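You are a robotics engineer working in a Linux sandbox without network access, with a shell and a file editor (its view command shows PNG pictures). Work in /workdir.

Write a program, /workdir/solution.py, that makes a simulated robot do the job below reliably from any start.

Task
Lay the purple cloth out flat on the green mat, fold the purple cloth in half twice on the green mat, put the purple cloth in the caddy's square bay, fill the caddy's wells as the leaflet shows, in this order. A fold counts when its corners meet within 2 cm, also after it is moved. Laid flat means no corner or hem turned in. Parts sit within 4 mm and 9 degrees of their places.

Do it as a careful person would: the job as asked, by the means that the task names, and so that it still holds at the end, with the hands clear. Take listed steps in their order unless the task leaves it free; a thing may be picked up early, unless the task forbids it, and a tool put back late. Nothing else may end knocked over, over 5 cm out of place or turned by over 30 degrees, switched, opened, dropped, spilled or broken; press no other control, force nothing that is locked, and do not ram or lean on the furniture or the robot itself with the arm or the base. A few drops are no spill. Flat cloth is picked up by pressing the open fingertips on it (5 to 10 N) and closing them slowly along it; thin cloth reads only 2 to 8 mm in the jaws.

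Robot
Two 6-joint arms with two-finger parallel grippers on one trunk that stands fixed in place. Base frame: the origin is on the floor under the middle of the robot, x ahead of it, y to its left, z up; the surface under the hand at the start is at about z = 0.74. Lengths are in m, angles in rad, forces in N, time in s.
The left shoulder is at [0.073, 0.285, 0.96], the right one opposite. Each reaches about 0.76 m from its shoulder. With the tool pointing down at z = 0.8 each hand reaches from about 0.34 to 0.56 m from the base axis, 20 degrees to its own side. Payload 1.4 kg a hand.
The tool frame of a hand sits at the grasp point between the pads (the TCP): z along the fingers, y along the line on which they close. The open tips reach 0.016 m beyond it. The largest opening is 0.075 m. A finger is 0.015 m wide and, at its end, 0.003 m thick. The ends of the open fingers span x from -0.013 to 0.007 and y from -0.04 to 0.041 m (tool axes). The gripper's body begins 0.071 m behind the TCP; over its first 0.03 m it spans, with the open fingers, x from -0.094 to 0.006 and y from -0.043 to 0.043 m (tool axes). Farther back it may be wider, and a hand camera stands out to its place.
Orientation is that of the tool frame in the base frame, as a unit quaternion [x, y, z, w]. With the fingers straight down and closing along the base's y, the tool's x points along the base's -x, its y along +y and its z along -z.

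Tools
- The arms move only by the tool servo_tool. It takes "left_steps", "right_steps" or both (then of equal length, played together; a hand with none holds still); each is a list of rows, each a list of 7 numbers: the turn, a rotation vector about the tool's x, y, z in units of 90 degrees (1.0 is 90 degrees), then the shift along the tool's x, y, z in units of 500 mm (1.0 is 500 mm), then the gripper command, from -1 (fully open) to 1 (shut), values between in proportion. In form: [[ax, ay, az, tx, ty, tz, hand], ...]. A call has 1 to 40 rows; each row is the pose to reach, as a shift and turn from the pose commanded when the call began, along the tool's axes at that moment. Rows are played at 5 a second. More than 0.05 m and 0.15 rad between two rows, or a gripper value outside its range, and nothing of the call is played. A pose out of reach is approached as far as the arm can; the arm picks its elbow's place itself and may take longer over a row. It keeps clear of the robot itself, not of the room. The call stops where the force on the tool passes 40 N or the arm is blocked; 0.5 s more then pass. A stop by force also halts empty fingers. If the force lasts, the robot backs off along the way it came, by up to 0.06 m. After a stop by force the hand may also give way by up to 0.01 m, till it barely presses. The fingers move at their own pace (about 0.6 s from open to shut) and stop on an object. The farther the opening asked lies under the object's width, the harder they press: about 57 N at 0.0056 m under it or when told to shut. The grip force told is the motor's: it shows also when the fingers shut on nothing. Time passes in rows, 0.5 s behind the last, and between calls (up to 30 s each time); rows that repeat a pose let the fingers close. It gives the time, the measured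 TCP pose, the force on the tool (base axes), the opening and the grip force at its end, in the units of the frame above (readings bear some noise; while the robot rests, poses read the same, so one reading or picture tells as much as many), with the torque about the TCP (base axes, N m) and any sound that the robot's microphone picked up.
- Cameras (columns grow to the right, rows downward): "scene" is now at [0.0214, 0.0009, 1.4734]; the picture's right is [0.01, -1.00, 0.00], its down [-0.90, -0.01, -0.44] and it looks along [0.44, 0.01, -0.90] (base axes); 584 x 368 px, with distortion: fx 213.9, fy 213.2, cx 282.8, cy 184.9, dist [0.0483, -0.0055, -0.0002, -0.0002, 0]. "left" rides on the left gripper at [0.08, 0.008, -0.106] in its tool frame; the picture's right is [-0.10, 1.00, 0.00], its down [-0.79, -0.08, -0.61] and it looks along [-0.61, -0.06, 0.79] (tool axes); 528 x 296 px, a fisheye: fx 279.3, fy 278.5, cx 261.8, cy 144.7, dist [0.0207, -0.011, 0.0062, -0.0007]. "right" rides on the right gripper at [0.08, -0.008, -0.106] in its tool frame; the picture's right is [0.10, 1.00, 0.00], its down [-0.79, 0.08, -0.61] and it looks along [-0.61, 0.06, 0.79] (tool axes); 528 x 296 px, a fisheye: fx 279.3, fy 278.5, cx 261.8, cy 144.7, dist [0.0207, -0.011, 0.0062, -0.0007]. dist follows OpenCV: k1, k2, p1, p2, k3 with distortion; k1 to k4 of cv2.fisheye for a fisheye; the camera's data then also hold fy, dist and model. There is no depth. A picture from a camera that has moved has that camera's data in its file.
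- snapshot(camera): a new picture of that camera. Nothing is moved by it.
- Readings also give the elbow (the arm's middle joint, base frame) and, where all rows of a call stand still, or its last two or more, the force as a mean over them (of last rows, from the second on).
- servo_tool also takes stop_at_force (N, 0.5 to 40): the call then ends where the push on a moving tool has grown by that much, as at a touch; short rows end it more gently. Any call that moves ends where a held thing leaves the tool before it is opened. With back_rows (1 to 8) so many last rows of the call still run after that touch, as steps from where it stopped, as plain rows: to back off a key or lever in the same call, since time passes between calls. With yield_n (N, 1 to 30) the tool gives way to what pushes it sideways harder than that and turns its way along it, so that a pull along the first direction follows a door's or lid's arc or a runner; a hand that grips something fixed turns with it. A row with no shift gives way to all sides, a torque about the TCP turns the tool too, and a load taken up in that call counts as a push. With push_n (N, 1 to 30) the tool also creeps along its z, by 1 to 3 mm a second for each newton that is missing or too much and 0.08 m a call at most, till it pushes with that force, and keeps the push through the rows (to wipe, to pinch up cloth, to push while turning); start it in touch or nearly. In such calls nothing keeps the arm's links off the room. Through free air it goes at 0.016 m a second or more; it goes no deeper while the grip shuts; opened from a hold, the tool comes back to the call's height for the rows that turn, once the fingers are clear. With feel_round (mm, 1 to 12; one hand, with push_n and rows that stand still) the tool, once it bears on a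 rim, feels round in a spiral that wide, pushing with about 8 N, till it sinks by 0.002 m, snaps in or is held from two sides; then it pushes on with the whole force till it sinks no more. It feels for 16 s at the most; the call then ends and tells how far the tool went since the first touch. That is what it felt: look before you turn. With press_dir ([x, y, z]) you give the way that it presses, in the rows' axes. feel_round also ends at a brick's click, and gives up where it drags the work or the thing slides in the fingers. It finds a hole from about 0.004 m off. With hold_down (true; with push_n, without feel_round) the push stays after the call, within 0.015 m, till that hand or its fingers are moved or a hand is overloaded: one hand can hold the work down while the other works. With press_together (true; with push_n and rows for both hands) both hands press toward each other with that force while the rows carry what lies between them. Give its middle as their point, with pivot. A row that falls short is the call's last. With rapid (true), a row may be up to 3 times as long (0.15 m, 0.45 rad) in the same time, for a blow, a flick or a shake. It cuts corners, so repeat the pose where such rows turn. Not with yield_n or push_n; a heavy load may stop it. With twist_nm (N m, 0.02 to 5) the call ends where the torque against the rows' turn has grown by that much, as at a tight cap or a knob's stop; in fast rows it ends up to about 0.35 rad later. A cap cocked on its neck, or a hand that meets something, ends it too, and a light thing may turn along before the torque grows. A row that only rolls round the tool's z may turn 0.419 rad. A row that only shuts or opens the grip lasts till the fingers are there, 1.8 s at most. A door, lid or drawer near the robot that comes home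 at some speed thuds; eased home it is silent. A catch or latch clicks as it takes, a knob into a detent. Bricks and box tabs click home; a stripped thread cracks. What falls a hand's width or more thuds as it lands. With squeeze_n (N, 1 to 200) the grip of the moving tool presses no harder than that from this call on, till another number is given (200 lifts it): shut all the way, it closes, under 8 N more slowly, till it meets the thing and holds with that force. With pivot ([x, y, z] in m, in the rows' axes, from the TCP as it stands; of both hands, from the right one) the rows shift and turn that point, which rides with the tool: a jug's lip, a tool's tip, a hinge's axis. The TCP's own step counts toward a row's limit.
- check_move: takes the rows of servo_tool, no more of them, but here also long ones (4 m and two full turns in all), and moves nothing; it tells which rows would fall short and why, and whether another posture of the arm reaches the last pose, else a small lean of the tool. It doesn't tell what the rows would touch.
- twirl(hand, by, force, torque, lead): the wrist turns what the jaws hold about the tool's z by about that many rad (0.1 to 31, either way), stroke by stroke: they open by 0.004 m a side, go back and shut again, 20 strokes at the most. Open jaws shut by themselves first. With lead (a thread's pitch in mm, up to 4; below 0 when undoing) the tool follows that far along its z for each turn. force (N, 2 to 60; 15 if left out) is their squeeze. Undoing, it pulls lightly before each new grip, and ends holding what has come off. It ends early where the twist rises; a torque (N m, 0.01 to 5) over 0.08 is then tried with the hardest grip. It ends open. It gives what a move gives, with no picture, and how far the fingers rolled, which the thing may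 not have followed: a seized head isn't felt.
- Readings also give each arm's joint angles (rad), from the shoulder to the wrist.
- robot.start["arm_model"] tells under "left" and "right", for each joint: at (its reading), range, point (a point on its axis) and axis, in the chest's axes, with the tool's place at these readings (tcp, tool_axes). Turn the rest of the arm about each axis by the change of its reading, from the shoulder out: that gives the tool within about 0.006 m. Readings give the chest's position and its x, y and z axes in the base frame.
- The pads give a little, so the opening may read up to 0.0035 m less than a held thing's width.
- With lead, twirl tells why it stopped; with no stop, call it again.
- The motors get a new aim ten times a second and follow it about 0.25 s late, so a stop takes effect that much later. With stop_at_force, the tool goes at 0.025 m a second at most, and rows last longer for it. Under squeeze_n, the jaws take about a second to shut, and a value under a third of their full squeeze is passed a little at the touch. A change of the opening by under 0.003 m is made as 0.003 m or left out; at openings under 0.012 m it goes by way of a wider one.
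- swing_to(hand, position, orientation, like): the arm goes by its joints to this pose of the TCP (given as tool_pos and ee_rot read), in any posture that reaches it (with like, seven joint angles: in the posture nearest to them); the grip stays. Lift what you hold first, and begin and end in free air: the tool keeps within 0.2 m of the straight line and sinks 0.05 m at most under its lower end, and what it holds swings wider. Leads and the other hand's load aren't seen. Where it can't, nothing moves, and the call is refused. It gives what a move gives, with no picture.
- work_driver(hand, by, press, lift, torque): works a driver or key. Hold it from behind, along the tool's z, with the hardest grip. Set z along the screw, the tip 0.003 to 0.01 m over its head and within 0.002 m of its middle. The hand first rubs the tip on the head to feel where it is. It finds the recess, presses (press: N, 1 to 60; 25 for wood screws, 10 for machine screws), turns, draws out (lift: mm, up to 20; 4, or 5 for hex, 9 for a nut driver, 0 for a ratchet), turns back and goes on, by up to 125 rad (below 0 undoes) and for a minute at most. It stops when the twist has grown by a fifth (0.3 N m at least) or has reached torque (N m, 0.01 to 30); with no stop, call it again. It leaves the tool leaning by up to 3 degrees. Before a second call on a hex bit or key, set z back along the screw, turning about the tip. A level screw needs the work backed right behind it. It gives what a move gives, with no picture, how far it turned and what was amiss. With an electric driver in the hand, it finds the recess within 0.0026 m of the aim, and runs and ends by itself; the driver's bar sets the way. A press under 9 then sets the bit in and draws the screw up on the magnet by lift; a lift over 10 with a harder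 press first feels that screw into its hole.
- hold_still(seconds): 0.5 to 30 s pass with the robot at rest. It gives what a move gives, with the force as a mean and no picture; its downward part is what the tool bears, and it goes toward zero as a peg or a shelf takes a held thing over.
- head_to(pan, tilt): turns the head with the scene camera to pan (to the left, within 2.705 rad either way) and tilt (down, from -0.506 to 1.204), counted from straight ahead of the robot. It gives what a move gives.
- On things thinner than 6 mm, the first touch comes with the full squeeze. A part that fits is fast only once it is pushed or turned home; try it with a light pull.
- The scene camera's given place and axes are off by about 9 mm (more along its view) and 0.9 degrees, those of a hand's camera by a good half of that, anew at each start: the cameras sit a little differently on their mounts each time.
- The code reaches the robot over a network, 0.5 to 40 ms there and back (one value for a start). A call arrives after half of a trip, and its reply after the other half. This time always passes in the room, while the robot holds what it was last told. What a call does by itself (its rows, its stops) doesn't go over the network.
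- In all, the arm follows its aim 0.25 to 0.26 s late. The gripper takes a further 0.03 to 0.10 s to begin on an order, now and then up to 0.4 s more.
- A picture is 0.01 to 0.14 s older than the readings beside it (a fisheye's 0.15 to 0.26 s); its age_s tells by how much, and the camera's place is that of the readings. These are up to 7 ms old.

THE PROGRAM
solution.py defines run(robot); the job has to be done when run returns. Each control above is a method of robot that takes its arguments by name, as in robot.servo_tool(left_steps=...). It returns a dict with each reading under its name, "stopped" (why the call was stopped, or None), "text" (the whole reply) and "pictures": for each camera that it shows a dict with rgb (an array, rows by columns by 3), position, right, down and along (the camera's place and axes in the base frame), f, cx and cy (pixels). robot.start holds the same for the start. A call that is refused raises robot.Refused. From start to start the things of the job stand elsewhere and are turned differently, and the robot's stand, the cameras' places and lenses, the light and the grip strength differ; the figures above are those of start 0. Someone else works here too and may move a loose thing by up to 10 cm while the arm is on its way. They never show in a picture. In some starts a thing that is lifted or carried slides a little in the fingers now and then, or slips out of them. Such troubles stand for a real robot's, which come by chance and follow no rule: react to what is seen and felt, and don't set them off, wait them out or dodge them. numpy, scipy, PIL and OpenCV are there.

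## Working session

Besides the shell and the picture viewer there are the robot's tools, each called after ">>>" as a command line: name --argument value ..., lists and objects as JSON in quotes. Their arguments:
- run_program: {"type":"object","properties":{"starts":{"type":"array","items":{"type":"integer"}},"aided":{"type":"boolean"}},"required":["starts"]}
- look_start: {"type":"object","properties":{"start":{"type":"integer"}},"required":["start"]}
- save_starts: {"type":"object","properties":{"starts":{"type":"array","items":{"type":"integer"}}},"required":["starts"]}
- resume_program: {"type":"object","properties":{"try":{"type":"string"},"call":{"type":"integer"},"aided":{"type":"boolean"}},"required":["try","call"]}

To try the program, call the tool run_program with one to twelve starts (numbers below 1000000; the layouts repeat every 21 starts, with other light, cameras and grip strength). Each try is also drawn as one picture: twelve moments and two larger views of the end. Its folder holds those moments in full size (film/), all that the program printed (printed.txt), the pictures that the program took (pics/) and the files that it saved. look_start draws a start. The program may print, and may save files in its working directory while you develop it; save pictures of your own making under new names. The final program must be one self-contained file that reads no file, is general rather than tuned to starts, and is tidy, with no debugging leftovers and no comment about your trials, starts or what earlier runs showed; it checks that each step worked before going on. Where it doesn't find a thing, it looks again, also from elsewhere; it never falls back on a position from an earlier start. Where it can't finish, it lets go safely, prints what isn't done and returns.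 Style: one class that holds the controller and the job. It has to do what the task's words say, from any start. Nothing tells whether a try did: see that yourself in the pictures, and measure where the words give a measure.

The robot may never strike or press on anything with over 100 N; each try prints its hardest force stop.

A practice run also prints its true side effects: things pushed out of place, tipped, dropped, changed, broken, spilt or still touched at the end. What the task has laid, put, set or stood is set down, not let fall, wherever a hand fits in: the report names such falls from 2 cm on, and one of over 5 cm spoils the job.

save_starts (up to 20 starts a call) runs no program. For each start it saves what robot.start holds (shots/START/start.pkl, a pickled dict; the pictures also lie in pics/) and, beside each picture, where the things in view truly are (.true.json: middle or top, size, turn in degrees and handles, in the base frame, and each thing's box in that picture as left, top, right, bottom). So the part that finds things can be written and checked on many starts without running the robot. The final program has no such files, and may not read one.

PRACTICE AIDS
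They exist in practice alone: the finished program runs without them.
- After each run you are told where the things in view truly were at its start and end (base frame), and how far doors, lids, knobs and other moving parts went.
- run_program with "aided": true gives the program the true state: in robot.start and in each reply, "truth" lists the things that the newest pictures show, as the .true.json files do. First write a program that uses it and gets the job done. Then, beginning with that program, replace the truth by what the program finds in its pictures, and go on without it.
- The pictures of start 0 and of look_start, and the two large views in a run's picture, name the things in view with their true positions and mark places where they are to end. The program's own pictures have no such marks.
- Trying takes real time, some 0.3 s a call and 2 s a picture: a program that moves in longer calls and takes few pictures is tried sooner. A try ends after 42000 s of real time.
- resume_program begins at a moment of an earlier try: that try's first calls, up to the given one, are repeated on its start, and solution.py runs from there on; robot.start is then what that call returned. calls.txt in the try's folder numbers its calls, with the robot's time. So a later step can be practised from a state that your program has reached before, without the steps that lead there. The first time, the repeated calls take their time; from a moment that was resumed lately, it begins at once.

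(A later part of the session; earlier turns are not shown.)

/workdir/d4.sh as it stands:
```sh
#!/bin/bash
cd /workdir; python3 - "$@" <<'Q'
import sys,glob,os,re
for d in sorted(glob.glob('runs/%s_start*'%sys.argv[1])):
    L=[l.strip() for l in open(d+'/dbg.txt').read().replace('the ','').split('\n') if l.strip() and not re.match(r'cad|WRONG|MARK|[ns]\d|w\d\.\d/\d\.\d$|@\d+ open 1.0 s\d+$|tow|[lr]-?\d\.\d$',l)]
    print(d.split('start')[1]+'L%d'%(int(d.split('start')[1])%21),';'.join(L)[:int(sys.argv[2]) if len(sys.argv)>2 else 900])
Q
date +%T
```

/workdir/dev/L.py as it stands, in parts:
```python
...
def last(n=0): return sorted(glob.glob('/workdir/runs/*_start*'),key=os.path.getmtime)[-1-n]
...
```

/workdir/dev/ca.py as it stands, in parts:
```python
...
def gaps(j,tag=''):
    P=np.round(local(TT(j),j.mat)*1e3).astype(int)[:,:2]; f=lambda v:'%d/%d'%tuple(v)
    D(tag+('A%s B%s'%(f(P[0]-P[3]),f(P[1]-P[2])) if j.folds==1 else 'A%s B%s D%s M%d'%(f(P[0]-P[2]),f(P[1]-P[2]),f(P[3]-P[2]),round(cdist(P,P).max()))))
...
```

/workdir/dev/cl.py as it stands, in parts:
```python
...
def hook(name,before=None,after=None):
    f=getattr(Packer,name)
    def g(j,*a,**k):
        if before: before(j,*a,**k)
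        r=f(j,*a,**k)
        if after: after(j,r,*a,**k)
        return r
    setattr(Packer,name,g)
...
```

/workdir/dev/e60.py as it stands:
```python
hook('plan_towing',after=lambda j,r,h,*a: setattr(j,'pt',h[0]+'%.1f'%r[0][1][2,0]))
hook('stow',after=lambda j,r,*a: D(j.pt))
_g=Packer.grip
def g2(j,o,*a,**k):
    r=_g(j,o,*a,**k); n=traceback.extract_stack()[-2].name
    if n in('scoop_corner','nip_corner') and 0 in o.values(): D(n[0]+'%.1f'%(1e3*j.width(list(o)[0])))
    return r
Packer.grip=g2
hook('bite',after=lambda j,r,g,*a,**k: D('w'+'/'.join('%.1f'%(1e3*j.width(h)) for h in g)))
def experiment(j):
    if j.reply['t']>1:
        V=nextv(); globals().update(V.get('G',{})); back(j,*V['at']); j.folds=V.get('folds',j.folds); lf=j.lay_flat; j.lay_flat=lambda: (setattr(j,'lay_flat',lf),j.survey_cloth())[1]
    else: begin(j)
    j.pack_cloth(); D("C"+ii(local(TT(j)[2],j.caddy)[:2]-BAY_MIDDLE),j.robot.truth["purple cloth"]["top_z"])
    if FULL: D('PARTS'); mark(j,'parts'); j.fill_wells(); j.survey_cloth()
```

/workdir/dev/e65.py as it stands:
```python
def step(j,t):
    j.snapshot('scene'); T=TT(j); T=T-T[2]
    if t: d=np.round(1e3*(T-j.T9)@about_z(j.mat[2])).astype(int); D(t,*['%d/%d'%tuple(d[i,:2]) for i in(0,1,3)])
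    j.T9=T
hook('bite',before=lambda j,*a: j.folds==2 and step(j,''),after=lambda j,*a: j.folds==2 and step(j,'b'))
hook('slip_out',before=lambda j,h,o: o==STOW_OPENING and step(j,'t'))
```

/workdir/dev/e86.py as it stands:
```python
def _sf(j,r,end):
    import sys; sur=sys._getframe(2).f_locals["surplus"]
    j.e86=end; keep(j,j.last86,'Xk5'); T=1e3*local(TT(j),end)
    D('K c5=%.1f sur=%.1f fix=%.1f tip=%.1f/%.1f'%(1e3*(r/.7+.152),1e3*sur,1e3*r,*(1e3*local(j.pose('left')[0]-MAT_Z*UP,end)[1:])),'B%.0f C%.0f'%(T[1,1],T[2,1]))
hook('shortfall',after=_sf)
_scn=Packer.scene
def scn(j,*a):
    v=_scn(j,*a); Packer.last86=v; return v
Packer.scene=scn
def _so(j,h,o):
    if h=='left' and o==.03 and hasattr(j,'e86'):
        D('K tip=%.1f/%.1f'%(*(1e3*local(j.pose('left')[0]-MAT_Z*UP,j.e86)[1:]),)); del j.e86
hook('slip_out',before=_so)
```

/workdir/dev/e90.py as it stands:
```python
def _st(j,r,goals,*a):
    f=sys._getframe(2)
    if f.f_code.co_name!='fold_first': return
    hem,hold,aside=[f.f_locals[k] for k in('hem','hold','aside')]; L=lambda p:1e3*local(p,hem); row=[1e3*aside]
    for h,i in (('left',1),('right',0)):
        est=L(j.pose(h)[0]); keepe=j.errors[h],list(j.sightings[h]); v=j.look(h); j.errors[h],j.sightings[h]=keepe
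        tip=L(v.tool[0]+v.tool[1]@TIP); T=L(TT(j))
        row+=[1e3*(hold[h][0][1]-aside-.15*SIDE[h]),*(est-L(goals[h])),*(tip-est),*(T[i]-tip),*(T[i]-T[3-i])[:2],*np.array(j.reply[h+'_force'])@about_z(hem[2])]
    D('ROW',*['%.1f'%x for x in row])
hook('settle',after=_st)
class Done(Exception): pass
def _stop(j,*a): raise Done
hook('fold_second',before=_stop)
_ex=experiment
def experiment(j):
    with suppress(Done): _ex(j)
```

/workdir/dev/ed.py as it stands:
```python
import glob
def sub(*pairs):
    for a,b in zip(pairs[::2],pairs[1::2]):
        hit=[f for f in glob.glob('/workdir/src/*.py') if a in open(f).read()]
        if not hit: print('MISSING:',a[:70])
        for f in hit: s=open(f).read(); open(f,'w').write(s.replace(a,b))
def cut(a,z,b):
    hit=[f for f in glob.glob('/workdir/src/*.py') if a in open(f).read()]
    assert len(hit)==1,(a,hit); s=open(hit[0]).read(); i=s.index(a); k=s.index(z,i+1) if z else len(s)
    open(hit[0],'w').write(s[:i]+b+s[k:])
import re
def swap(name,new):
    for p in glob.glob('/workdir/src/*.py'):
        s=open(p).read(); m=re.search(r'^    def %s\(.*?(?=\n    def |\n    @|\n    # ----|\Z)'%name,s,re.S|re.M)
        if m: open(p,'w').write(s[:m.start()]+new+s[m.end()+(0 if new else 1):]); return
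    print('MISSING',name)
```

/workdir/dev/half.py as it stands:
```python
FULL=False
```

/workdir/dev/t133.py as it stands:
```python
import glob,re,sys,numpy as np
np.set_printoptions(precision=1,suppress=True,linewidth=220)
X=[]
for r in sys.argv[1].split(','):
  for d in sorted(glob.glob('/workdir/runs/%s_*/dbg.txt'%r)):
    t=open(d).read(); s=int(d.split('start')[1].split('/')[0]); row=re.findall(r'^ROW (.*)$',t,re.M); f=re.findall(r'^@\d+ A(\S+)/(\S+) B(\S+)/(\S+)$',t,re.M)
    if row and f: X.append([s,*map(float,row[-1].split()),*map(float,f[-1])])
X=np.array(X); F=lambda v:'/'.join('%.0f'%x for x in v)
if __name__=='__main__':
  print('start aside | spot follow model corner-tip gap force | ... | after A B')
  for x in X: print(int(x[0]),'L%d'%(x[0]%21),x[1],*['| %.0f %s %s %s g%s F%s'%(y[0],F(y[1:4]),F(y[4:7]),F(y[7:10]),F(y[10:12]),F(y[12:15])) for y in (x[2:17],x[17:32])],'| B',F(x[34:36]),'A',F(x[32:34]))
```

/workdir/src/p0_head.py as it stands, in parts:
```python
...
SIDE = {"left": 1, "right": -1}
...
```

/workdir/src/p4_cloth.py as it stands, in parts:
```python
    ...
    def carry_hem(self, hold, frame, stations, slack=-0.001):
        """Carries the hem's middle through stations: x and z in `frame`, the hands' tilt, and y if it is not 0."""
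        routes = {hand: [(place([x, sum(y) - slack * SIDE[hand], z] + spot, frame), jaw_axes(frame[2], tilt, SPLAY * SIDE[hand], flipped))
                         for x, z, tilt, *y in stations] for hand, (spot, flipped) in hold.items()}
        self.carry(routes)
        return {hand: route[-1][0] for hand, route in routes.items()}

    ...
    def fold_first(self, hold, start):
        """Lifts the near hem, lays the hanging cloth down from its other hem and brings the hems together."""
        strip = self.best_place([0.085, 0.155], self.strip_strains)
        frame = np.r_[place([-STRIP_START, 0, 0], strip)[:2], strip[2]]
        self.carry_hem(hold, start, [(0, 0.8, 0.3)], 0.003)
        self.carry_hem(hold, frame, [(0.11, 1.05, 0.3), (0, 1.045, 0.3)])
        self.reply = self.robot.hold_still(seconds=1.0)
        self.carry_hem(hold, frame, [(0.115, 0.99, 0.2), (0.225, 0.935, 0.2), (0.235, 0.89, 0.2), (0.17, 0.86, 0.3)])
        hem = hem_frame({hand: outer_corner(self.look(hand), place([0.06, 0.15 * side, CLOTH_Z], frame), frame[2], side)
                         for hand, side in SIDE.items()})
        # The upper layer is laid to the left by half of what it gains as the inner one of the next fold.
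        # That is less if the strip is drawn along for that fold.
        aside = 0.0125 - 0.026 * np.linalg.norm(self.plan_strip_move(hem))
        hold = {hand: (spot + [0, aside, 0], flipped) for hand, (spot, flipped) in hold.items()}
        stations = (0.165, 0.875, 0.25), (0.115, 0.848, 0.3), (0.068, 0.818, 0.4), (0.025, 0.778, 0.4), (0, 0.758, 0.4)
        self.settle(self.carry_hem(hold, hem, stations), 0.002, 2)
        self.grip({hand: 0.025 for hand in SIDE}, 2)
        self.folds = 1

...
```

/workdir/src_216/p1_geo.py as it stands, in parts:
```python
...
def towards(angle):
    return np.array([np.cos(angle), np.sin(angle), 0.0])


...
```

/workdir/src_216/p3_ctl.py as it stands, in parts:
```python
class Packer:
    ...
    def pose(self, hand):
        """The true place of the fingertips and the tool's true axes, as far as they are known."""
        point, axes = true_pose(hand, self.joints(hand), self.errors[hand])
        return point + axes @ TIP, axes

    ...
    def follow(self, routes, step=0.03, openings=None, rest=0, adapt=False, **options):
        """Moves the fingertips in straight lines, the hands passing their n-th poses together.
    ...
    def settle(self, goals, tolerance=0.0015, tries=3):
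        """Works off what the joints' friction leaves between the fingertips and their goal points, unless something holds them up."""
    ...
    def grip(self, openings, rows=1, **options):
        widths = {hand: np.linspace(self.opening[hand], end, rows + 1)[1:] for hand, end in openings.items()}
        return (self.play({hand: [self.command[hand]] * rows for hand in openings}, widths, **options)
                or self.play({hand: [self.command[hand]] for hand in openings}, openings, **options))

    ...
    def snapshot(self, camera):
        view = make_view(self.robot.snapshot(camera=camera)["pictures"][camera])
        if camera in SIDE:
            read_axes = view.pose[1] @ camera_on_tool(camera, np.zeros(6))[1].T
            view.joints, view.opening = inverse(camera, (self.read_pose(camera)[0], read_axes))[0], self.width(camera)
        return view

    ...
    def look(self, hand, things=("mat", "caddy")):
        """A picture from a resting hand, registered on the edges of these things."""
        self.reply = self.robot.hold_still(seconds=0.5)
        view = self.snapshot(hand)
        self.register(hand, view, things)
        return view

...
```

View /workdir/view/a.png

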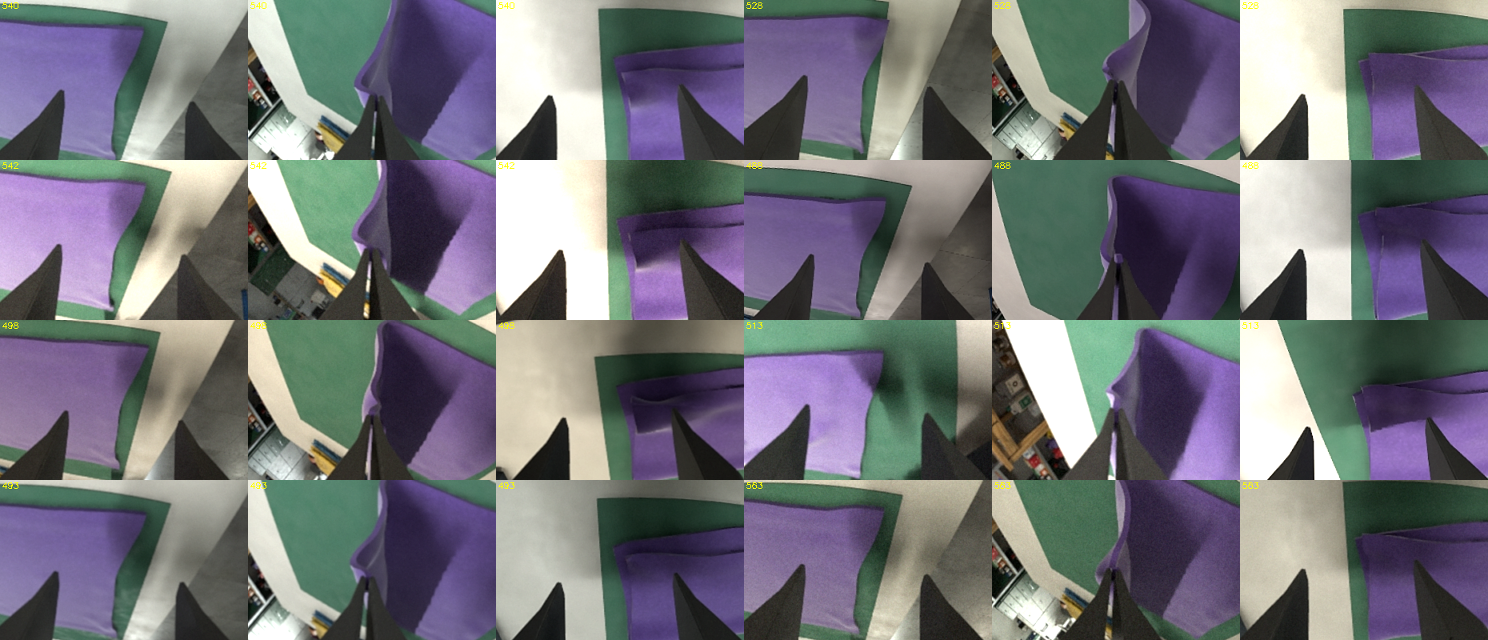

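```bash
cd /workdir && python3 - <<'Q'
import sys; sys.path.insert(0,'dev')
from ed import *
sub('''        stations = (0.165, 0.875, 0.25), (0.115, 0.848, 0.3), (0.068, 0.818, 0.4), (0.025, 0.778, 0.4), (0, 0.758, 0.4)
        self.settle(self.carry_hem(hold, hem, stations), 0.002, 2)
        self.grip({hand: 0.025 for hand in SIDE}, 2)
''','''        self.carry_hem(hold, hem, [(0.165, 0.875, 0.25), (0.115, 0.848, 0.3), (0.068, 0.818, 0.4), (0.025, 0.778, 0.4)])
        self.look("right")
        # A taut hem would spring towards the hand that opens last.
        tips = self.carry_hem(hold, hem, [(0, 0.758, 0.4)], 0.003)
        self.settle(tips, 0.002, 2)
        self.grip({hand: 0.025 for hand in SIDE}, 2)
        self.follow({hand: [(tip - 0.025 * towards(hem[2]), self.pose(hand)[1])] for hand, tip in tips.items()}, 0.008)
''')
Q
cat >> dev/e90.py <<'Q'
def _fo(j,*a,**k):
    if sys._getframe(2).f_code.co_name=='fold_first': j.snapshot('left'); j.folds=1; gaps(j,'OPENED ')
hook('follow',before=_fo)
Q
./mk.sh dev/cl.py dev/pa.py dev/ca.py dev/half.py dev/e60.py dev/e90.py
```

```text
NO ATTR pt 2213
```

>>> run_program --starts '[588,589,590,591,593,594,600,602,603,605,606,608]' --aided true

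```text
start 588: the program ran to its end; ended at 224 s after 141 calls; force stops 1, the hardest at 40 N; side effects: none; picture: runs/223_start588/film.png
truly, at the start (base frame, m): purple cloth middle [0.394, -0.103, 0.749], its own corners [[0.497, -0.137, 0.762], [0.211, -0.103, 0.766], [0.267, -0.099, 0.748], [0.549, -0.03, 0.743]], 43% lying open; green mat top [0.376, 0.191, 0.741], turned -77.0 degrees; caddy's square bay top [0.517, -0.268, 0.745], turned -77.0 degrees; wax tin middle [0.316, -0.39, 0.76], turned 96.0 degrees; chrome paste tin middle [0.383, -0.455, 0.76], turned -109.0 degrees; alloy polish bottle middle [0.378, -0.337, 0.782], turned -143.0 degrees; touch-up paint bottle middle [0.245, -0.412, 0.77], turned -130.0 degrees; visor spray bottle middle [0.303, -0.475, 0.785], turned 6.0 degrees; saddle soap bottle middle [0.279, -0.329, 0.78], turned 141.0 degrees; spoke brush middle [0.241, -0.201, 0.777], turned -31.0 degrees
truly, at the end (base frame, m):

start 589: the program ran to its end; ended at 196 s after 121 calls; force stops 0; side effects: none; picture: runs/223_start589/film.png
truly, at the start (base frame, m): purple cloth middle [0.424, -0.208, 0.749], its own corners [[0.522, -0.254, 0.762], [0.242, -0.185, 0.766], [0.299, -0.187, 0.748], [0.587, -0.154, 0.743]], 43% lying open; green mat top [0.443, 0.086, 0.741], turned -84.0 degrees; caddy's square bay top [0.526, -0.386, 0.745], turned -84.0 degrees; wax tin middle [0.265, -0.42, 0.76], turned 27.0 degrees; chrome paste tin middle [0.364, -0.424, 0.76], turned 151.0 degrees; alloy polish bottle middle [0.278, -0.541, 0.782], turned 158.0 degrees; touch-up paint bottle middle [0.348, -0.5, 0.77], turned -160.0 degrees; visor spray bottle middle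 [0.312, -0.651, 0.785], turned 32.0 degrees; saddle soap bottle middle [0.374, -0.335, 0.78], turned 28.0 degrees; spoke brush middle [0.405, -0.608, 0.777], turned 71.0 degrees; caddy middle [0.532, -0.446, 0.755], turned -84.0 degrees
truly, at the end (base frame, m):

start 590: the program ran to its end; ended at 196 s after 122 calls; force stops 0; side effects: none; picture: runs/223_start590/film.png
truly, at the start (base frame, m): purple cloth middle [0.501, 0.01, 0.749], its own corners [[0.594, -0.045, 0.762], [0.322, 0.05, 0.766], [0.378, 0.042, 0.748], [0.668, 0.048, 0.743]], 43% lying open; green mat top [0.548, 0.301, 0.741], turned -89.0 degrees; caddy's square bay top [0.585, -0.177, 0.745], turned -89.0 degrees; wax tin middle [0.412, -0.128, 0.76], turned -57.0 degrees; chrome paste tin middle [0.372, -0.392, 0.76], turned -126.0 degrees; alloy polish bottle middle [0.427, -0.319, 0.782], turned -61.0 degrees; touch-up paint bottle middle [0.361, -0.295, 0.77], turned 110.0 degrees; visor spray bottle middle [0.364, -0.221, 0.785], turned -42.0 degrees; saddle soap bottle middle [0.31, -0.083, 0.78], turned 64.0 degrees; spoke brush middle [0.422, -0.212, 0.777], turned 42.0 degrees; caddy middle [0.586, -0.238, 0.755], turned -89.0 degrees
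truly, at the end (base frame, m):

start 591: the program ran to its end; ended at 253 s after 152 calls; force stops 0; side effects: none; picture: runs/223_start591/film.png
truly, at the start (base frame, m): purple cloth middle [0.547, 0.027, 0.749], its own corners [[0.631, -0.041, 0.762], [0.375, 0.091, 0.766], [0.43, 0.075, 0.748], [0.718, 0.041, 0.743]], 43% lying open; green mat top [0.633, 0.309, 0.741], turned -97.0 degrees; caddy's square bay top [0.605, -0.17, 0.745], turned -97.0 degrees; wax tin middle [0.457, -0.186, 0.76], turned -97.0 degrees; chrome paste tin middle [0.376, -0.358, 0.76], turned -109.0 degrees; alloy polish bottle middle [0.419, -0.284, 0.782], turned -168.0 degrees; touch-up paint bottle middle [0.451, -0.083, 0.77], turned -45.0 degrees; visor spray bottle middle [0.367, -0.117, 0.785], turned 2.0 degrees; saddle soap bottle middle [0.354, -0.186, 0.78], turned 33.0 degrees; spoke brush middle [0.329, -0.271, 0.777], turned 82.0 degrees
truly, at the end (base frame, m):

start 593: the program ran to its end; ended at 209 s after 127 calls; force stops 0; side effects: none; picture: runs/223_start593/film.png
truly, at the start (base frame, m): purple cloth middle [0.496, 0.03, 0.749], its own corners [[0.598, -0.005, 0.762], [0.313, 0.033, 0.766], [0.369, 0.037, 0.748], [0.652, 0.101, 0.743]], 43% lying open; green mat top [0.483, 0.324, 0.741], turned -77.0 degrees; caddy's square bay top [0.617, -0.136, 0.745], turned -77.0 degrees; wax tin middle [0.435, -0.325, 0.76], turned 78.0 degrees; chrome paste tin middle [0.519, -0.397, 0.76], turned 119.0 degrees; alloy polish bottle middle [0.332, -0.085, 0.782], turned -128.0 degrees; touch-up paint bottle middle [0.457, -0.171, 0.77], turned 120.0 degrees; visor spray bottle middle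 [0.402, -0.161, 0.785], turned -155.0 degrees; saddle soap bottle middle [0.453, -0.089, 0.78], turned -150.0 degrees; spoke brush middle [0.43, -0.229, 0.777], turned -91.0 degrees
truly, at the end (base frame, m):

start 594: the program ran to its end; ended at 196 s after 118 calls; force stops 0; side effects: none; picture: runs/223_start594/film.png
truly, at the start (base frame, m): purple cloth middle [0.402, -0.211, 0.749], its own corners [[0.491, -0.272, 0.762], [0.225, -0.161, 0.766], [0.281, -0.172, 0.748], [0.571, -0.183, 0.743]], 43% lying open; green mat top [0.465, 0.076, 0.741], turned -92.0 degrees; caddy's square bay top [0.475, -0.403, 0.745], turned -92.0 degrees; wax tin middle [0.285, -0.437, 0.76], turned 117.0 degrees; chrome paste tin middle [0.298, -0.593, 0.76], turned 167.0 degrees; alloy polish bottle middle [0.216, -0.639, 0.782], turned -40.0 degrees; touch-up paint bottle middle [0.237, -0.309, 0.77], turned 69.0 degrees; visor spray bottle middle [0.25, -0.529, 0.785], turned 114.0 degrees; saddle soap bottle middle [0.312, -0.524, 0.78], turned -96.0 degrees; spoke brush middle [0.217, -0.38, 0.777], turned -76.0 degrees; caddy middle [0.473, -0.464, 0.755], turned -92.0 degrees; polishing kit leaflet middle [0.704, -0.385, 0.873], turned -90.0 degrees
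truly, at the end (base frame, m):

start 600: the program ran to its end; ended at 191 s after 123 calls; force stops 0; side effects: none; picture: runs/223_start600/film.png
truly, at the start (base frame, m): purple cloth middle [0.425, -0.22, 0.749], its own corners [[0.515, -0.279, 0.762], [0.247, -0.174, 0.766], [0.303, -0.184, 0.748], [0.593, -0.188, 0.743]], 43% lying open; green mat top [0.481, 0.069, 0.741], turned -91.0 degrees; caddy's square bay top [0.502, -0.41, 0.745], turned -91.0 degrees; wax tin middle [0.354, -0.432, 0.76], turned -89.0 degrees; chrome paste tin middle [0.328, -0.62, 0.76], turned 100.0 degrees; alloy polish bottle middle [0.352, -0.337, 0.782], turned -26.0 degrees; touch-up paint bottle middle [0.353, -0.501, 0.77], turned -58.0 degrees; visor spray bottle middle [0.259, -0.597, 0.785], turned 107.0 degrees; saddle soap bottle middle [0.26, -0.447, 0.78], turned 88.0 degrees; spoke brush middle [0.245, -0.385, 0.777], turned -16.0 degrees; caddy middle [0.501, -0.471, 0.755], turned -91.0 degrees
truly, at the end (base frame, m):

start 602: the program ran to its end; ended at 216 s after 128 calls; force stops 1, the hardest at 46 N; side effects: none; picture: runs/223_start602/film.png
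truly, at the start (base frame, m): purple cloth middle [0.511, 0.047, 0.749], its own corners [[0.604, -0.008, 0.762], [0.332, 0.086, 0.766], [0.388, 0.079, 0.748], [0.678, 0.085, 0.743]], 43% lying open; green mat top [0.557, 0.338, 0.741], turned -89.0 degrees; caddy's square bay top [0.596, -0.14, 0.745], turned -89.0 degrees; wax tin middle [0.418, -0.08, 0.76], turned -17.0 degrees; chrome paste tin middle [0.442, -0.241, 0.76], turned 85.0 degrees; alloy polish bottle middle [0.447, -0.323, 0.782], turned -72.0 degrees; touch-up paint bottle middle [0.341, -0.212, 0.77], turned 87.0 degrees; visor spray bottle middle [0.353, -0.359, 0.785], turned 80.0 degrees; saddle soap bottle middle [0.401, -0.165, 0.78], turned -20.0 degrees; spoke brush middle [0.331, -0.023, 0.777], turned 53.0 degrees; caddy middle [0.597, -0.201, 0.755], turned -89.0 degrees
truly, at the end (base frame, m):

start 603: the program ran to its end; ended at 214 s after 123 calls; force stops 0; side effects: none; picture: runs/223_start603/film.png
truly, at the start (base frame, m): purple cloth middle [0.52, 0.054, 0.749], its own corners [[0.604, -0.013, 0.762], [0.348, 0.118, 0.766], [0.402, 0.103, 0.748], [0.69, 0.069, 0.743]], 43% lying open; green mat top [0.606, 0.336, 0.741], turned -97.0 degrees; caddy's square bay top [0.577, -0.143, 0.745], turned -97.0 degrees; wax tin middle [0.334, -0.17, 0.76], turned -175.0 degrees; chrome paste tin middle [0.393, -0.343, 0.76], turned -31.0 degrees; alloy polish bottle middle [0.401, -0.262, 0.782], turned 119.0 degrees; touch-up paint bottle middle [0.326, -0.303, 0.77], turned -99.0 degrees; visor spray bottle middle [0.313, -0.243, 0.785], turned 140.0 degrees; saddle soap bottle middle [0.358, -0.074, 0.78], turned 42.0 degrees; spoke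 brush middle [0.417, -0.145, 0.777], turned -44.0 degrees
truly, at the end (base frame, m):

start 605: the program ran to its end; ended at 210 s after 124 calls; force stops 0; side effects: none; picture: runs/223_start605/film.png
truly, at the start (base frame, m): purple cloth middle [0.489, 0.094, 0.749], its own corners [[0.573, 0.027, 0.762], [0.317, 0.157, 0.766], [0.371, 0.142, 0.748], [0.659, 0.109, 0.743]], 43% lying open; green mat top [0.574, 0.376, 0.741], turned -97.0 degrees; caddy's square bay top [0.547, -0.103, 0.745], turned -97.0 degrees; wax tin middle [0.394, -0.046, 0.76], turned 115.0 degrees; chrome paste tin middle [0.305, -0.214, 0.76], turned 105.0 degrees; alloy polish bottle middle [0.362, -0.145, 0.782], turned 16.0 degrees; touch-up paint bottle middle [0.297, -0.124, 0.77], turned 53.0 degrees; visor spray bottle middle [0.376, -0.301, 0.785], turned -156.0 degrees; saddle soap bottle middle [0.306, -0.041, 0.78], turned -69.0 degrees; spoke brush middle [0.387, -0.239, 0.777], turned -69.0 degrees; caddy middle [0.54, -0.163, 0.755], turned -97.0 degrees
truly, at the end (base frame, m):

start 606: the program ran to its end; ended at 215 s after 123 calls; force stops 0; side effects: none; picture: runs/223_start606/film.png
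truly, at the start (base frame, m): purple cloth middle [0.411, -0.176, 0.749], its own corners [[0.506, -0.225, 0.762], [0.229, -0.147, 0.766], [0.286, -0.151, 0.748], [0.575, -0.127, 0.743]], 43% lying open; green mat top [0.439, 0.118, 0.741], turned -85.0 degrees; caddy's square bay top [0.506, -0.357, 0.745], turned -85.0 degrees; wax tin middle [0.338, -0.324, 0.76], turned -78.0 degrees; chrome paste tin middle [0.366, -0.425, 0.76], turned -81.0 degrees; alloy polish bottle middle [0.304, -0.437, 0.782], turned -162.0 degrees; touch-up paint bottle middle [0.307, -0.499, 0.77], turned 21.0 degrees; visor spray bottle middle [0.368, -0.494, 0.785], turned -38.0 degrees; saddle soap bottle middle [0.232, -0.352, 0.78], turned 24.0 degrees; spoke brush middle [0.323, -0.564, 0.777], turned 166.0 degrees
truly, at the end (base frame, m):

start 608: the program ran to its end; ended at 203 s after 121 calls; force stops 0; side effects: none; picture: runs/223_start608/film.png
truly, at the start (base frame, m): purple cloth middle [0.516, -0.191, 0.749], its own corners [[0.617, -0.229, 0.762], [0.333, -0.183, 0.766], [0.389, -0.181, 0.748], [0.674, -0.124, 0.743]], 43% lying open; green mat top [0.511, 0.104, 0.741], turned -79.0 degrees; caddy's square bay top [0.631, -0.36, 0.745], turned -79.0 degrees; wax tin middle [0.493, -0.434, 0.76], turned -71.0 degrees; chrome paste tin middle [0.487, -0.528, 0.76], turned -114.0 degrees; alloy polish bottle middle [0.471, -0.35, 0.782], turned 72.0 degrees; touch-up paint bottle middle [0.429, -0.458, 0.77], turned 133.0 degrees; visor spray bottle middle [0.402, -0.535, 0.785], turned 51.0 degrees; saddle soap bottle middle [0.359, -0.311, 0.78], turned 93.0 degrees; spoke brush middle [0.479, -0.603, 0.777], turned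 114.0 degrees; caddy middle [0.643, -0.42, 0.755], turned -79.0 degrees
truly, at the end (base frame, m):
```

```bash
cd /workdir && python3 dev/t133.py 223; grep -h OPENED runs/223_*/dbg.txt | cut -c8- | tr '\n' ';'
```

```text
start aside | spot follow model corner-tip gap force | ... | after A B
588 L0 10.9 | -8 2/-1/2 2/-1/-2 -2/8/10 g8/8 F1/-2/0 | 10 -0/0/-0 1/-1/0 -2/-4/6 g13/20 F-1/-1/-1 | B 1/6 A 2/11
589 L1 12.5 | -8 1/-1/1 0/-2/-2 -4/9/9 g4/8 F1/-1/-1 | 9 -0/-0/1 -1/-0/-0 -2/2/3 g14/26 F-0/1/-1 | B -1/9 A 1/17
590 L2 8.6 | -12 -0/-0/-0 0/-0/-0 -3/8/7 g5/4 F-1/-1/2 | 11 2/2/-0 1/-2/0 -3/-1/5 g16/23 F2/3/0 | B -2/5 A -5/11
591 L3 9.0 | -10 -0/0/2 1/-1/-3 -4/6/10 g5/6 F1/1/-1 | 12 2/2/1 1/-0/0 -3/-4/5 g13/26 F2/4/0 | B -1/9 A -11/19
593 L5 8.6 | -13 -1/-1/0 1/0/-2 -3/12/9 g4/5 F1/-1/-2 | 11 0/-1/-1 1/-0/0 -3/2/6 g13/24 F1/-0/1 | B -1/8 A -4/19
594 L6 12.5 | -10 -2/-2/-1 1/-1/0 -4/10/9 g2/7 F-1/0/0 | 10 0/-1/-1 -1/-1/0 -2/-1/4 g12/23 F1/3/-2 | B -5/8 A 0/14
600 L12 12.5 | -10 -1/1/-0 1/-2/-0 -3/9/9 g3/9 F-3/-1/1 | 9 1/0/0 -0/-0/-1 -0/2/3 g13/27 F-0/-0/-0 | B -3/9 A 1/17
602 L14 8.7 | -13 -0/-0/-0 0/-1/-1 -3/10/7 g4/3 F1/-1/-1 | 10 5/2/-0 0/-1/-0 -3/1/5 g16/26 F2/5/-1 | B 1/6 A 6/15
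603 L15 8.7 | -13 1/1/-0 -2/-2/1 -4/8/10 g2/2 F-1/-0/0 | 10 1/1/0 4/0/-2 -2/-2/2 g16/22 F1/4/1 | B -2/5 A 9/12
605 L17 8.6 | -11 0/-1/1 0/-1/0 -4/8/8 g4/0 F1/-0/0 | 10 -0/1/-4 1/-1/-1 -2/-2/4 g14/21 F1/-0/-1 | B -3/4 A 4/12
606 L18 12.5 | -10 0/0/1 0/-1/-0 -3/10/8 g4/10 F-1/-1/-1 | 10 0/-2/-0 -1/0/0 -1/1/3 g13/27 F-2/-1/-1 | B -6/6 A 0/17
608 L20 12.5 | -9 -0/0/-2 -0/1/0 -1/10/1 g6/14 F2/-0/2 | 10 0/-1/0 -0/1/0 -4/-2/7 g10/26 F1/1/-0 | B 0/6 A -1/13
A5/15 B2/6;A4/21 B-1/9;A6/10 B-2/5;A1/24 B-1/9;A9/16 B-1/8;A3/18 B-4/7;A4/21 B-2/9;A13/15 B1/6;A16/11 B-2/5;A6/15 B-3/4;A3/22 B-3/6;A2/16 B0/6;
```

```bash
cd /workdir && python3 - <<'Q'
import sys; sys.path.insert(0,'dev')
from ed import *
sub('''        self.follow({hand: [(tip - 0.025 * towards(hem[2]), self.pose(hand)[1])] for hand, tip in tips.items()}, 0.008)
''','','''        tips = self.carry_hem(hold, hem, [(0, 0.758, 0.4)], 0.003)
        self.settle(tips, 0.002, 2)
''','''        self.settle(self.carry_hem(hold, hem, [(0, 0.758, 0.4)], 0.0025), 0.002, 2)
''','aside = 0.0125 - 0.026 *','aside = 0.0132 - 0.03 *')
Q
./mk.sh dev/cl.py dev/pa.py dev/ca.py dev/half.py dev/e60.py dev/e86.py dev/e65.py; ./d4.sh 223 | grep "^588\|^591\|^602" | sed 's/ROW[^;]*;//' | cut -c1-300;  ./d4.sh 222 | grep "^591\|^602" | sed 's/ROW[^;]*;//' | cut -c1-300
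```

```text
NO ATTR last86 2227
NO ATTR pt 2211
588L0 @77 open 0.98 s282;w8.5;@94 open 0.99 s289;!105 2l force on tool passe;OPENED A5/15 B2/6;!131  l:meet robot's;@136 A2/11 B1/6
591L3 @76 open 0.98 s269 NOTFLAT;OPENED A1/24 B-1/9;@147 A-11/19 B-1/9
602L14 @77 open 0.98 s293;!96 1r force on tool passe;OPENED A13/15 B1/6;@123 A6/15 B1/6
591L3 @77 open 0.99 s275;!95 1r force on tool passe;@117 A5/9 B2/8
602L14 @77 open 0.99 s284;w20.7/2.0;a corner of cloth was missed or bunched up;@100 open 0.98 s280;!116 1r force on tool passe;@138 A3/7 B-6/3
```

>>> run_program --starts '[609,610,611,613,615,616,619,620,621,623,625,627]' --aided true

```text
start 609: the program ran to its end; ended at 286 s after 182 calls; force stops 0; side effects: none; picture: runs/224_start609/film.png
truly, at the start (base frame, m): purple cloth middle [0.394, -0.103, 0.749], its own corners [[0.497, -0.137, 0.762], [0.211, -0.103, 0.766], [0.267, -0.099, 0.748], [0.549, -0.03, 0.743]], 43% lying open; green mat top [0.376, 0.191, 0.741], turned -77.0 degrees; caddy's square bay top [0.517, -0.268, 0.745], turned -77.0 degrees; wax tin middle [0.316, -0.39, 0.76], turned 96.0 degrees; chrome paste tin middle [0.383, -0.455, 0.76], turned -109.0 degrees; alloy polish bottle middle [0.378, -0.337, 0.782], turned -143.0 degrees; touch-up paint bottle middle [0.245, -0.412, 0.77], turned -130.0 degrees; visor spray bottle middle [0.303, -0.475, 0.785], turned 6.0 degrees; saddle soap bottle middle [0.279, -0.329, 0.78], turned 141.0 degrees; spoke brush middle [0.241, -0.201, 0.777], turned -31.0 degrees; caddy middle [0.531, -0.327, 0.755], turned -77.0 degrees
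truly, at the end (base frame, m):

start 610: the program ran to its end; ended at 288 s after 182 calls; force stops 0; side effects: none; picture: runs/224_start610/film.png
truly, at the start (base frame, m): purple cloth middle [0.424, -0.208, 0.749], its own corners [[0.522, -0.254, 0.762], [0.242, -0.185, 0.766], [0.299, -0.187, 0.748], [0.587, -0.154, 0.743]], 43% lying open; green mat top [0.443, 0.086, 0.741], turned -84.0 degrees; caddy's square bay top [0.526, -0.386, 0.745], turned -84.0 degrees; wax tin middle [0.265, -0.42, 0.76], turned 27.0 degrees; chrome paste tin middle [0.364, -0.424, 0.76], turned 151.0 degrees; alloy polish bottle middle [0.278, -0.541, 0.782], turned 158.0 degrees; touch-up paint bottle middle [0.348, -0.5, 0.77], turned -160.0 degrees; visor spray bottle middle [0.312, -0.651, 0.785], turned 32.0 degrees; saddle soap bottle middle [0.374, -0.335, 0.78], turned 28.0 degrees; spoke brush middle [0.405, -0.608, 0.777], turned 71.0 degrees; caddy middle [0.532, -0.446, 0.755], turned -84.0 degrees
truly, at the end (base frame, m):

start 611: the program ran to its end; ended at 296 s after 190 calls; force stops 0; side effects: none; picture: runs/224_start611/film.png
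truly, at the start (base frame, m): purple cloth middle [0.501, 0.01, 0.749], its own corners [[0.594, -0.045, 0.762], [0.322, 0.05, 0.766], [0.378, 0.042, 0.748], [0.668, 0.048, 0.743]], 43% lying open; green mat top [0.548, 0.301, 0.741], turned -89.0 degrees; caddy's square bay top [0.585, -0.177, 0.745], turned -89.0 degrees; wax tin middle [0.412, -0.128, 0.76], turned -57.0 degrees; chrome paste tin middle [0.372, -0.392, 0.76], turned -126.0 degrees; alloy polish bottle middle [0.427, -0.319, 0.782], turned -61.0 degrees; touch-up paint bottle middle [0.361, -0.295, 0.77], turned 110.0 degrees; visor spray bottle middle [0.364, -0.221, 0.785], turned -42.0 degrees; saddle soap bottle middle [0.31, -0.083, 0.78], turned 64.0 degrees; spoke brush middle [0.422, -0.212, 0.777], turned 42.0 degrees
truly, at the end (base frame, m):

start 613: the program ran to its end; ended at 298 s after 183 calls; force stops 0; side effects: none; picture: runs/224_start613/film.png
truly, at the start (base frame, m): purple cloth middle [0.485, 0.067, 0.749], its own corners [[0.561, -0.01, 0.762], [0.322, 0.151, 0.766], [0.375, 0.129, 0.748], [0.656, 0.061, 0.743]], 43% lying open; green mat top [0.604, 0.336, 0.741], turned -104.0 degrees; caddy's square bay top [0.519, -0.136, 0.745], turned -104.0 degrees; wax tin middle [0.35, -0.135, 0.76], turned 37.0 degrees; chrome paste tin middle [0.296, -0.302, 0.76], turned -45.0 degrees; alloy polish bottle middle [0.336, -0.237, 0.782], turned -118.0 degrees; touch-up paint bottle middle [0.283, -0.121, 0.77], turned 80.0 degrees; visor spray bottle middle [0.225, -0.309, 0.785], turned 80.0 degrees; saddle soap bottle middle [0.289, -0.025, 0.78], turned -131.0 degrees; spoke brush middle [0.202, -0.25, 0.777], turned 137.0 degrees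; caddy middle [0.504, -0.195, 0.755], turned -104.0 degrees
truly, at the end (base frame, m):

start 615: the program ran to its end; ended at 281 s after 179 calls; force stops 0; side effects: none; picture: runs/224_start615/film.png
truly, at the start (base frame, m): purple cloth middle [0.402, -0.211, 0.749], its own corners [[0.491, -0.272, 0.762], [0.225, -0.161, 0.766], [0.281, -0.172, 0.748], [0.571, -0.183, 0.743]], 43% lying open; green mat top [0.465, 0.076, 0.741], turned -92.0 degrees; caddy's square bay top [0.475, -0.403, 0.745], turned -92.0 degrees; wax tin middle [0.285, -0.437, 0.76], turned 117.0 degrees; chrome paste tin middle [0.298, -0.593, 0.76], turned 167.0 degrees; alloy polish bottle middle [0.216, -0.639, 0.782], turned -40.0 degrees; touch-up paint bottle middle [0.237, -0.309, 0.77], turned 69.0 degrees; visor spray bottle middle [0.25, -0.529, 0.785], turned 114.0 degrees; saddle soap bottle middle [0.312, -0.524, 0.78], turned -96.0 degrees; spoke brush middle [0.217, -0.38, 0.777], turned -76.0 degrees; caddy middle [0.473, -0.464, 0.755], turned -92.0 degrees
truly, at the end (base frame, m):

start 616: the program ran to its end; ended at 336 s after 211 calls; force stops 0; side effects: none; picture: runs/224_start616/film.png
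truly, at the start (base frame, m): purple cloth middle [0.459, 0.081, 0.749], its own corners [[0.562, 0.047, 0.762], [0.276, 0.082, 0.766], [0.332, 0.086, 0.748], [0.614, 0.154, 0.743]], 43% lying open; green mat top [0.442, 0.375, 0.741], turned -77.0 degrees; caddy's square bay top [0.582, -0.084, 0.745], turned -77.0 degrees; wax tin middle [0.43, -0.119, 0.76], turned -78.0 degrees; chrome paste tin middle [0.496, -0.331, 0.76], turned -81.0 degrees; alloy polish bottle middle [0.392, -0.057, 0.782], turned 8.0 degrees; touch-up paint bottle middle [0.318, -0.111, 0.77], turned 51.0 degrees; visor spray bottle middle [0.422, -0.281, 0.785], turned -30.0 degrees; saddle soap bottle middle [0.37, -0.153, 0.78], turned 107.0 degrees; spoke brush middle [0.39, -0.361, 0.777], turned -106.0 degrees
truly, at the end (base frame, m):

start 619: the program ran to its end; ended at 294 s after 184 calls; force stops 0; side effects: none; picture: runs/224_start619/film.png
truly, at the start (base frame, m): purple cloth middle [0.482, 0.069, 0.749], its own corners [[0.571, 0.008, 0.762], [0.306, 0.12, 0.766], [0.362, 0.109, 0.748], [0.652, 0.096, 0.743]], 43% lying open; green mat top [0.548, 0.356, 0.741], turned -93.0 degrees; caddy's square bay top [0.554, -0.123, 0.745], turned -93.0 degrees; wax tin middle [0.314, -0.125, 0.76], turned -27.0 degrees; chrome paste tin middle [0.35, -0.248, 0.76], turned -39.0 degrees; alloy polish bottle middle [0.312, -0.05, 0.782], turned 32.0 degrees; touch-up paint bottle middle [0.354, -0.328, 0.77], turned 153.0 degrees; visor spray bottle middle [0.404, -0.327, 0.785], turned -62.0 degrees; saddle soap bottle middle [0.417, -0.05, 0.78], turned 150.0 degrees; spoke brush middle [0.394, -0.154, 0.777], turned 117.0 degrees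; caddy middle [0.551, -0.184, 0.755], turned -93.0 degrees
truly, at the end (base frame, m):

start 620: the program ran to its end; ended at 289 s after 189 calls; force stops 0; side effects: none; picture: runs/224_start620/film.png
truly, at the start (base frame, m): purple cloth middle [0.531, -0.209, 0.749], its own corners [[0.628, -0.255, 0.762], [0.349, -0.187, 0.766], [0.405, -0.189, 0.748], [0.693, -0.155, 0.743]], 43% lying open; green mat top [0.549, 0.085, 0.741], turned -83.0 degrees; caddy's square bay top [0.633, -0.387, 0.745], turned -83.0 degrees; wax tin middle [0.412, -0.489, 0.76], turned 68.0 degrees; chrome paste tin middle [0.462, -0.358, 0.76], turned -9.0 degrees; alloy polish bottle middle [0.499, -0.573, 0.782], turned 27.0 degrees; touch-up paint bottle middle [0.444, -0.639, 0.77], turned 32.0 degrees; visor spray bottle middle [0.435, -0.583, 0.785], turned -165.0 degrees; saddle soap bottle middle [0.396, -0.343, 0.78], turned -105.0 degrees; spoke brush middle [0.495, -0.501, 0.777], turned 171.0 degrees
truly, at the end (base frame, m):

start 621: the program ran to its end; ended at 284 s after 179 calls; force stops 0; side effects: none; picture: runs/224_start621/film.png
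truly, at the start (base frame, m): purple cloth middle [0.425, -0.22, 0.749], its own corners [[0.515, -0.279, 0.762], [0.247, -0.174, 0.766], [0.303, -0.184, 0.748], [0.593, -0.188, 0.743]], 43% lying open; green mat top [0.481, 0.069, 0.741], turned -91.0 degrees; caddy's square bay top [0.502, -0.41, 0.745], turned -91.0 degrees; wax tin middle [0.354, -0.432, 0.76], turned -89.0 degrees; chrome paste tin middle [0.328, -0.62, 0.76], turned 100.0 degrees; alloy polish bottle middle [0.352, -0.337, 0.782], turned -26.0 degrees; touch-up paint bottle middle [0.353, -0.501, 0.77], turned -58.0 degrees; visor spray bottle middle [0.259, -0.597, 0.785], turned 107.0 degrees; saddle soap bottle middle [0.26, -0.447, 0.78], turned 88.0 degrees; spoke brush middle [0.245, -0.385, 0.777], turned -16.0 degrees; caddy middle [0.501, -0.471, 0.755], turned -91.0 degrees
truly, at the end (base frame, m):

start 623: the program ran to its end; ended at 292 s after 185 calls; force stops 0; side effects: none; picture: runs/224_start623/film.png
truly, at the start (base frame, m): purple cloth middle [0.511, 0.047, 0.749], its own corners [[0.604, -0.008, 0.762], [0.332, 0.086, 0.766], [0.388, 0.079, 0.748], [0.678, 0.085, 0.743]], 43% lying open; green mat top [0.557, 0.338, 0.741], turned -89.0 degrees; caddy's square bay top [0.596, -0.14, 0.745], turned -89.0 degrees; wax tin middle [0.418, -0.08, 0.76], turned -17.0 degrees; chrome paste tin middle [0.442, -0.241, 0.76], turned 85.0 degrees; alloy polish bottle middle [0.447, -0.323, 0.782], turned -72.0 degrees; touch-up paint bottle middle [0.341, -0.212, 0.77], turned 87.0 degrees; visor spray bottle middle [0.353, -0.359, 0.785], turned 80.0 degrees; saddle soap bottle middle [0.401, -0.165, 0.78], turned -20.0 degrees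; spoke brush middle [0.331, -0.023, 0.777], turned 53.0 degrees; caddy middle [0.597, -0.201, 0.755], turned -89.0 degrees
truly, at the end (base frame, m):

start 625: the program ran to its end; ended at 285 s after 189 calls; force stops 0; side effects: none; picture: runs/224_start625/film.png
truly, at the start (base frame, m): purple cloth middle [0.491, -0.181, 0.749], its own corners [[0.589, -0.226, 0.762], [0.309, -0.16, 0.766], [0.366, -0.162, 0.748], [0.654, -0.126, 0.743]], 43% lying open; green mat top [0.507, 0.113, 0.741], turned -83.0 degrees; caddy's square bay top [0.595, -0.359, 0.745], turned -83.0 degrees; wax tin middle [0.443, -0.525, 0.76], turned 32.0 degrees; chrome paste tin middle [0.366, -0.461, 0.76], turned -83.0 degrees; alloy polish bottle middle [0.317, -0.226, 0.782], turned -176.0 degrees; touch-up paint bottle middle [0.447, -0.423, 0.77], turned -144.0 degrees; visor spray bottle middle [0.449, -0.604, 0.785], turned -143.0 degrees; saddle soap bottle middle [0.365, -0.397, 0.78], turned 143.0 degrees; spoke brush middle [0.441, -0.335, 0.777], turned 30.0 degrees; caddy middle [0.602, -0.419, 0.755], turned -83.0 degrees
truly, at the end (base frame, m):

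start 627: the program ran to its end; ended at 280 s after 177 calls; force stops 0; side effects: none; picture: runs/224_start627/film.png
truly, at the start (base frame, m): purple cloth middle [0.411, -0.176, 0.749], its own corners [[0.506, -0.225, 0.762], [0.229, -0.147, 0.766], [0.286, -0.151, 0.748], [0.575, -0.127, 0.743]], 43% lying open; green mat top [0.439, 0.118, 0.741], turned -85.0 degrees; caddy's square bay top [0.506, -0.357, 0.745], turned -85.0 degrees; wax tin middle [0.338, -0.324, 0.76], turned -78.0 degrees; chrome paste tin middle [0.366, -0.425, 0.76], turned -81.0 degrees; alloy polish bottle middle [0.304, -0.437, 0.782], turned -162.0 degrees; touch-up paint bottle middle [0.307, -0.499, 0.77], turned 21.0 degrees; visor spray bottle middle [0.368, -0.494, 0.785], turned -38.0 degrees; saddle soap bottle middle [0.232, -0.352, 0.78], turned 24.0 degrees; spoke brush middle [0.323, -0.564, 0.777], turned 166.0 degrees
truly, at the end (base frame, m):
```

```bash
cd /workdir && ./d4.sh 224 | sed 's/ fix=[^ ]* tip=[^;]*//; s/K tip=[^;]*;//' | cut -c1-300
```

```text
609L0 @78 open 0.99 s284;@110 A-1/15 B0/9;w4.7;K c5=155.2 sur=6.5;@151 A1/-2 B5/4 D6/-6 M10;w7.8;b 0/0 0/0 -3/-5;t 1/7 1/0 8/-1;@177 A1/5 B6/4 D9/-13 M20;C(-76 77) 0.78
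610L1 @113 A2/14 B1/9;w6.5;K c5=153.4 sur=7.1;@147 A9/4 B11/11 D-3/-2 M19;w8.5;b -2/0 0/1 -4/-2;t -5/2 0/-7 1/2;@177 A0/4 B10/5 D-8/-2 M19;C(-62 72) 0.778
611L2 !54  r:meet other ar;@111 A0/11 B-4/3;w7.6;K c5=149.0 sur=2.3;@153 A8/9 B-1/5 D1/2 M12;w8.2;b -1/0 1/0 -1/-3;t -8/6 -3/4 -1/7;@185 A-1/15 B-3/9 D-1/6 M15;C(-79 61) 0.779
613L4 @110 A5/9 B2/3;w7.5;K c5=150.7 sur=1.6;@151 A3/5 B3/5 D-3/-3 M10;w8.4;b -2/0 0/2 -4/-1;t -9/-3 0/0 -8/-9;@178 A-9/1 B2/7 D-14/-14 M26;C(-79 68) 0.78
615L6 @111 A-1/14 B-3/6;w7.7;K c5=152.0 sur=3.3;@147 A-3/11 B4/5 D-6/-2 M13;w9.0;b -1/1 0/1 -2/0;t 0/4 3/-2 5/6;@174 A-5/15 B6/4 D-4/4 M16;C(-54 69) 0.78
616L7 w7.7;@135 A1/17 B-5/7;w6.8;K c5=153.7 sur=6.4;@177 A4/11 B6/11 D-3/6 M13;w9.0;b -2/-1 -1/-1 -2/-4;t -6/0 -3/-2 2/1;@206 A-4/12 B1/8 D-3/3 M13;C(-76 66) 0.779
619L10 @110 A-1/9 B-4/5;w6.3;K c5=157.7 sur=3.4;@152 A3/8 B-5/4 D6/-6 M15;w7.8;b -1/1 1/1 -2/1;t 2/6 2/2 7/4;@179 A4/15 B-1/7 D11/-1 M17;C(-63 74) 0.78
620L11 @110 A-2/12 B-2/7;w6.4;K c5=157.7 sur=4.3;@156 A2/5 B-1/3 D0/-5 M10;w7.8;b -2/0 0/1 -2/-2;t -2/8 -1/4 1/4;@184 A-4/14 B-1/9 D-1/-2 M16;C(-80 66) 0.782
621L12 @82 open 0.96 s282;@114 A-4/20 B-9/16;w6.8;K c5=160.1 sur=13.6;@147 A-3/5 B-6/18 D-3/9 M19;w9.5;b -1/1 0/1 -2/-1;t -3/-3 1/-2 7/-2;@174 A-7/3 B-6/17 D2/7 M18;C(-67 61) 0.783
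623L14 @113 A2/11 B-1/7;w4.5;K c5=157.1 sur=4.0;@154 A9/12 B-1/5 D5/-1 M15;w8.7;b -1/-1 0/0 0/-3;t -5/-2 -3/-4 0/2;@180 A3/10 B-4/1 D5/-2 M12;C(-73 70) 0.783
625L16 @78 open 0.99 s294;@110 A1/17 B1/11;w6.1;K c5=153.1 sur=7.9;@154 A0/3 B11/11 D-3/3 M16;w8.7;b -2/1 -1/1 -4/-1;t -5/1 0/1 1/3;@184 A-6/5 B11/13 D-4/4 M19;C(-77 65) 0.778
627L18 @79 open 0.99 s283;@111 A0/17 B-3/11;w6.1;K c5=158.1 sur=9.1;@145 A11/9 B-3/8 D-2/4 M14;w8.3;b -2/1 0/1 -3/1;t -11/2 0/0 0/1;@172 A-3/12 B-4/9 D-5/6 M12;C(-67 61) 0.779
15:18:11
```

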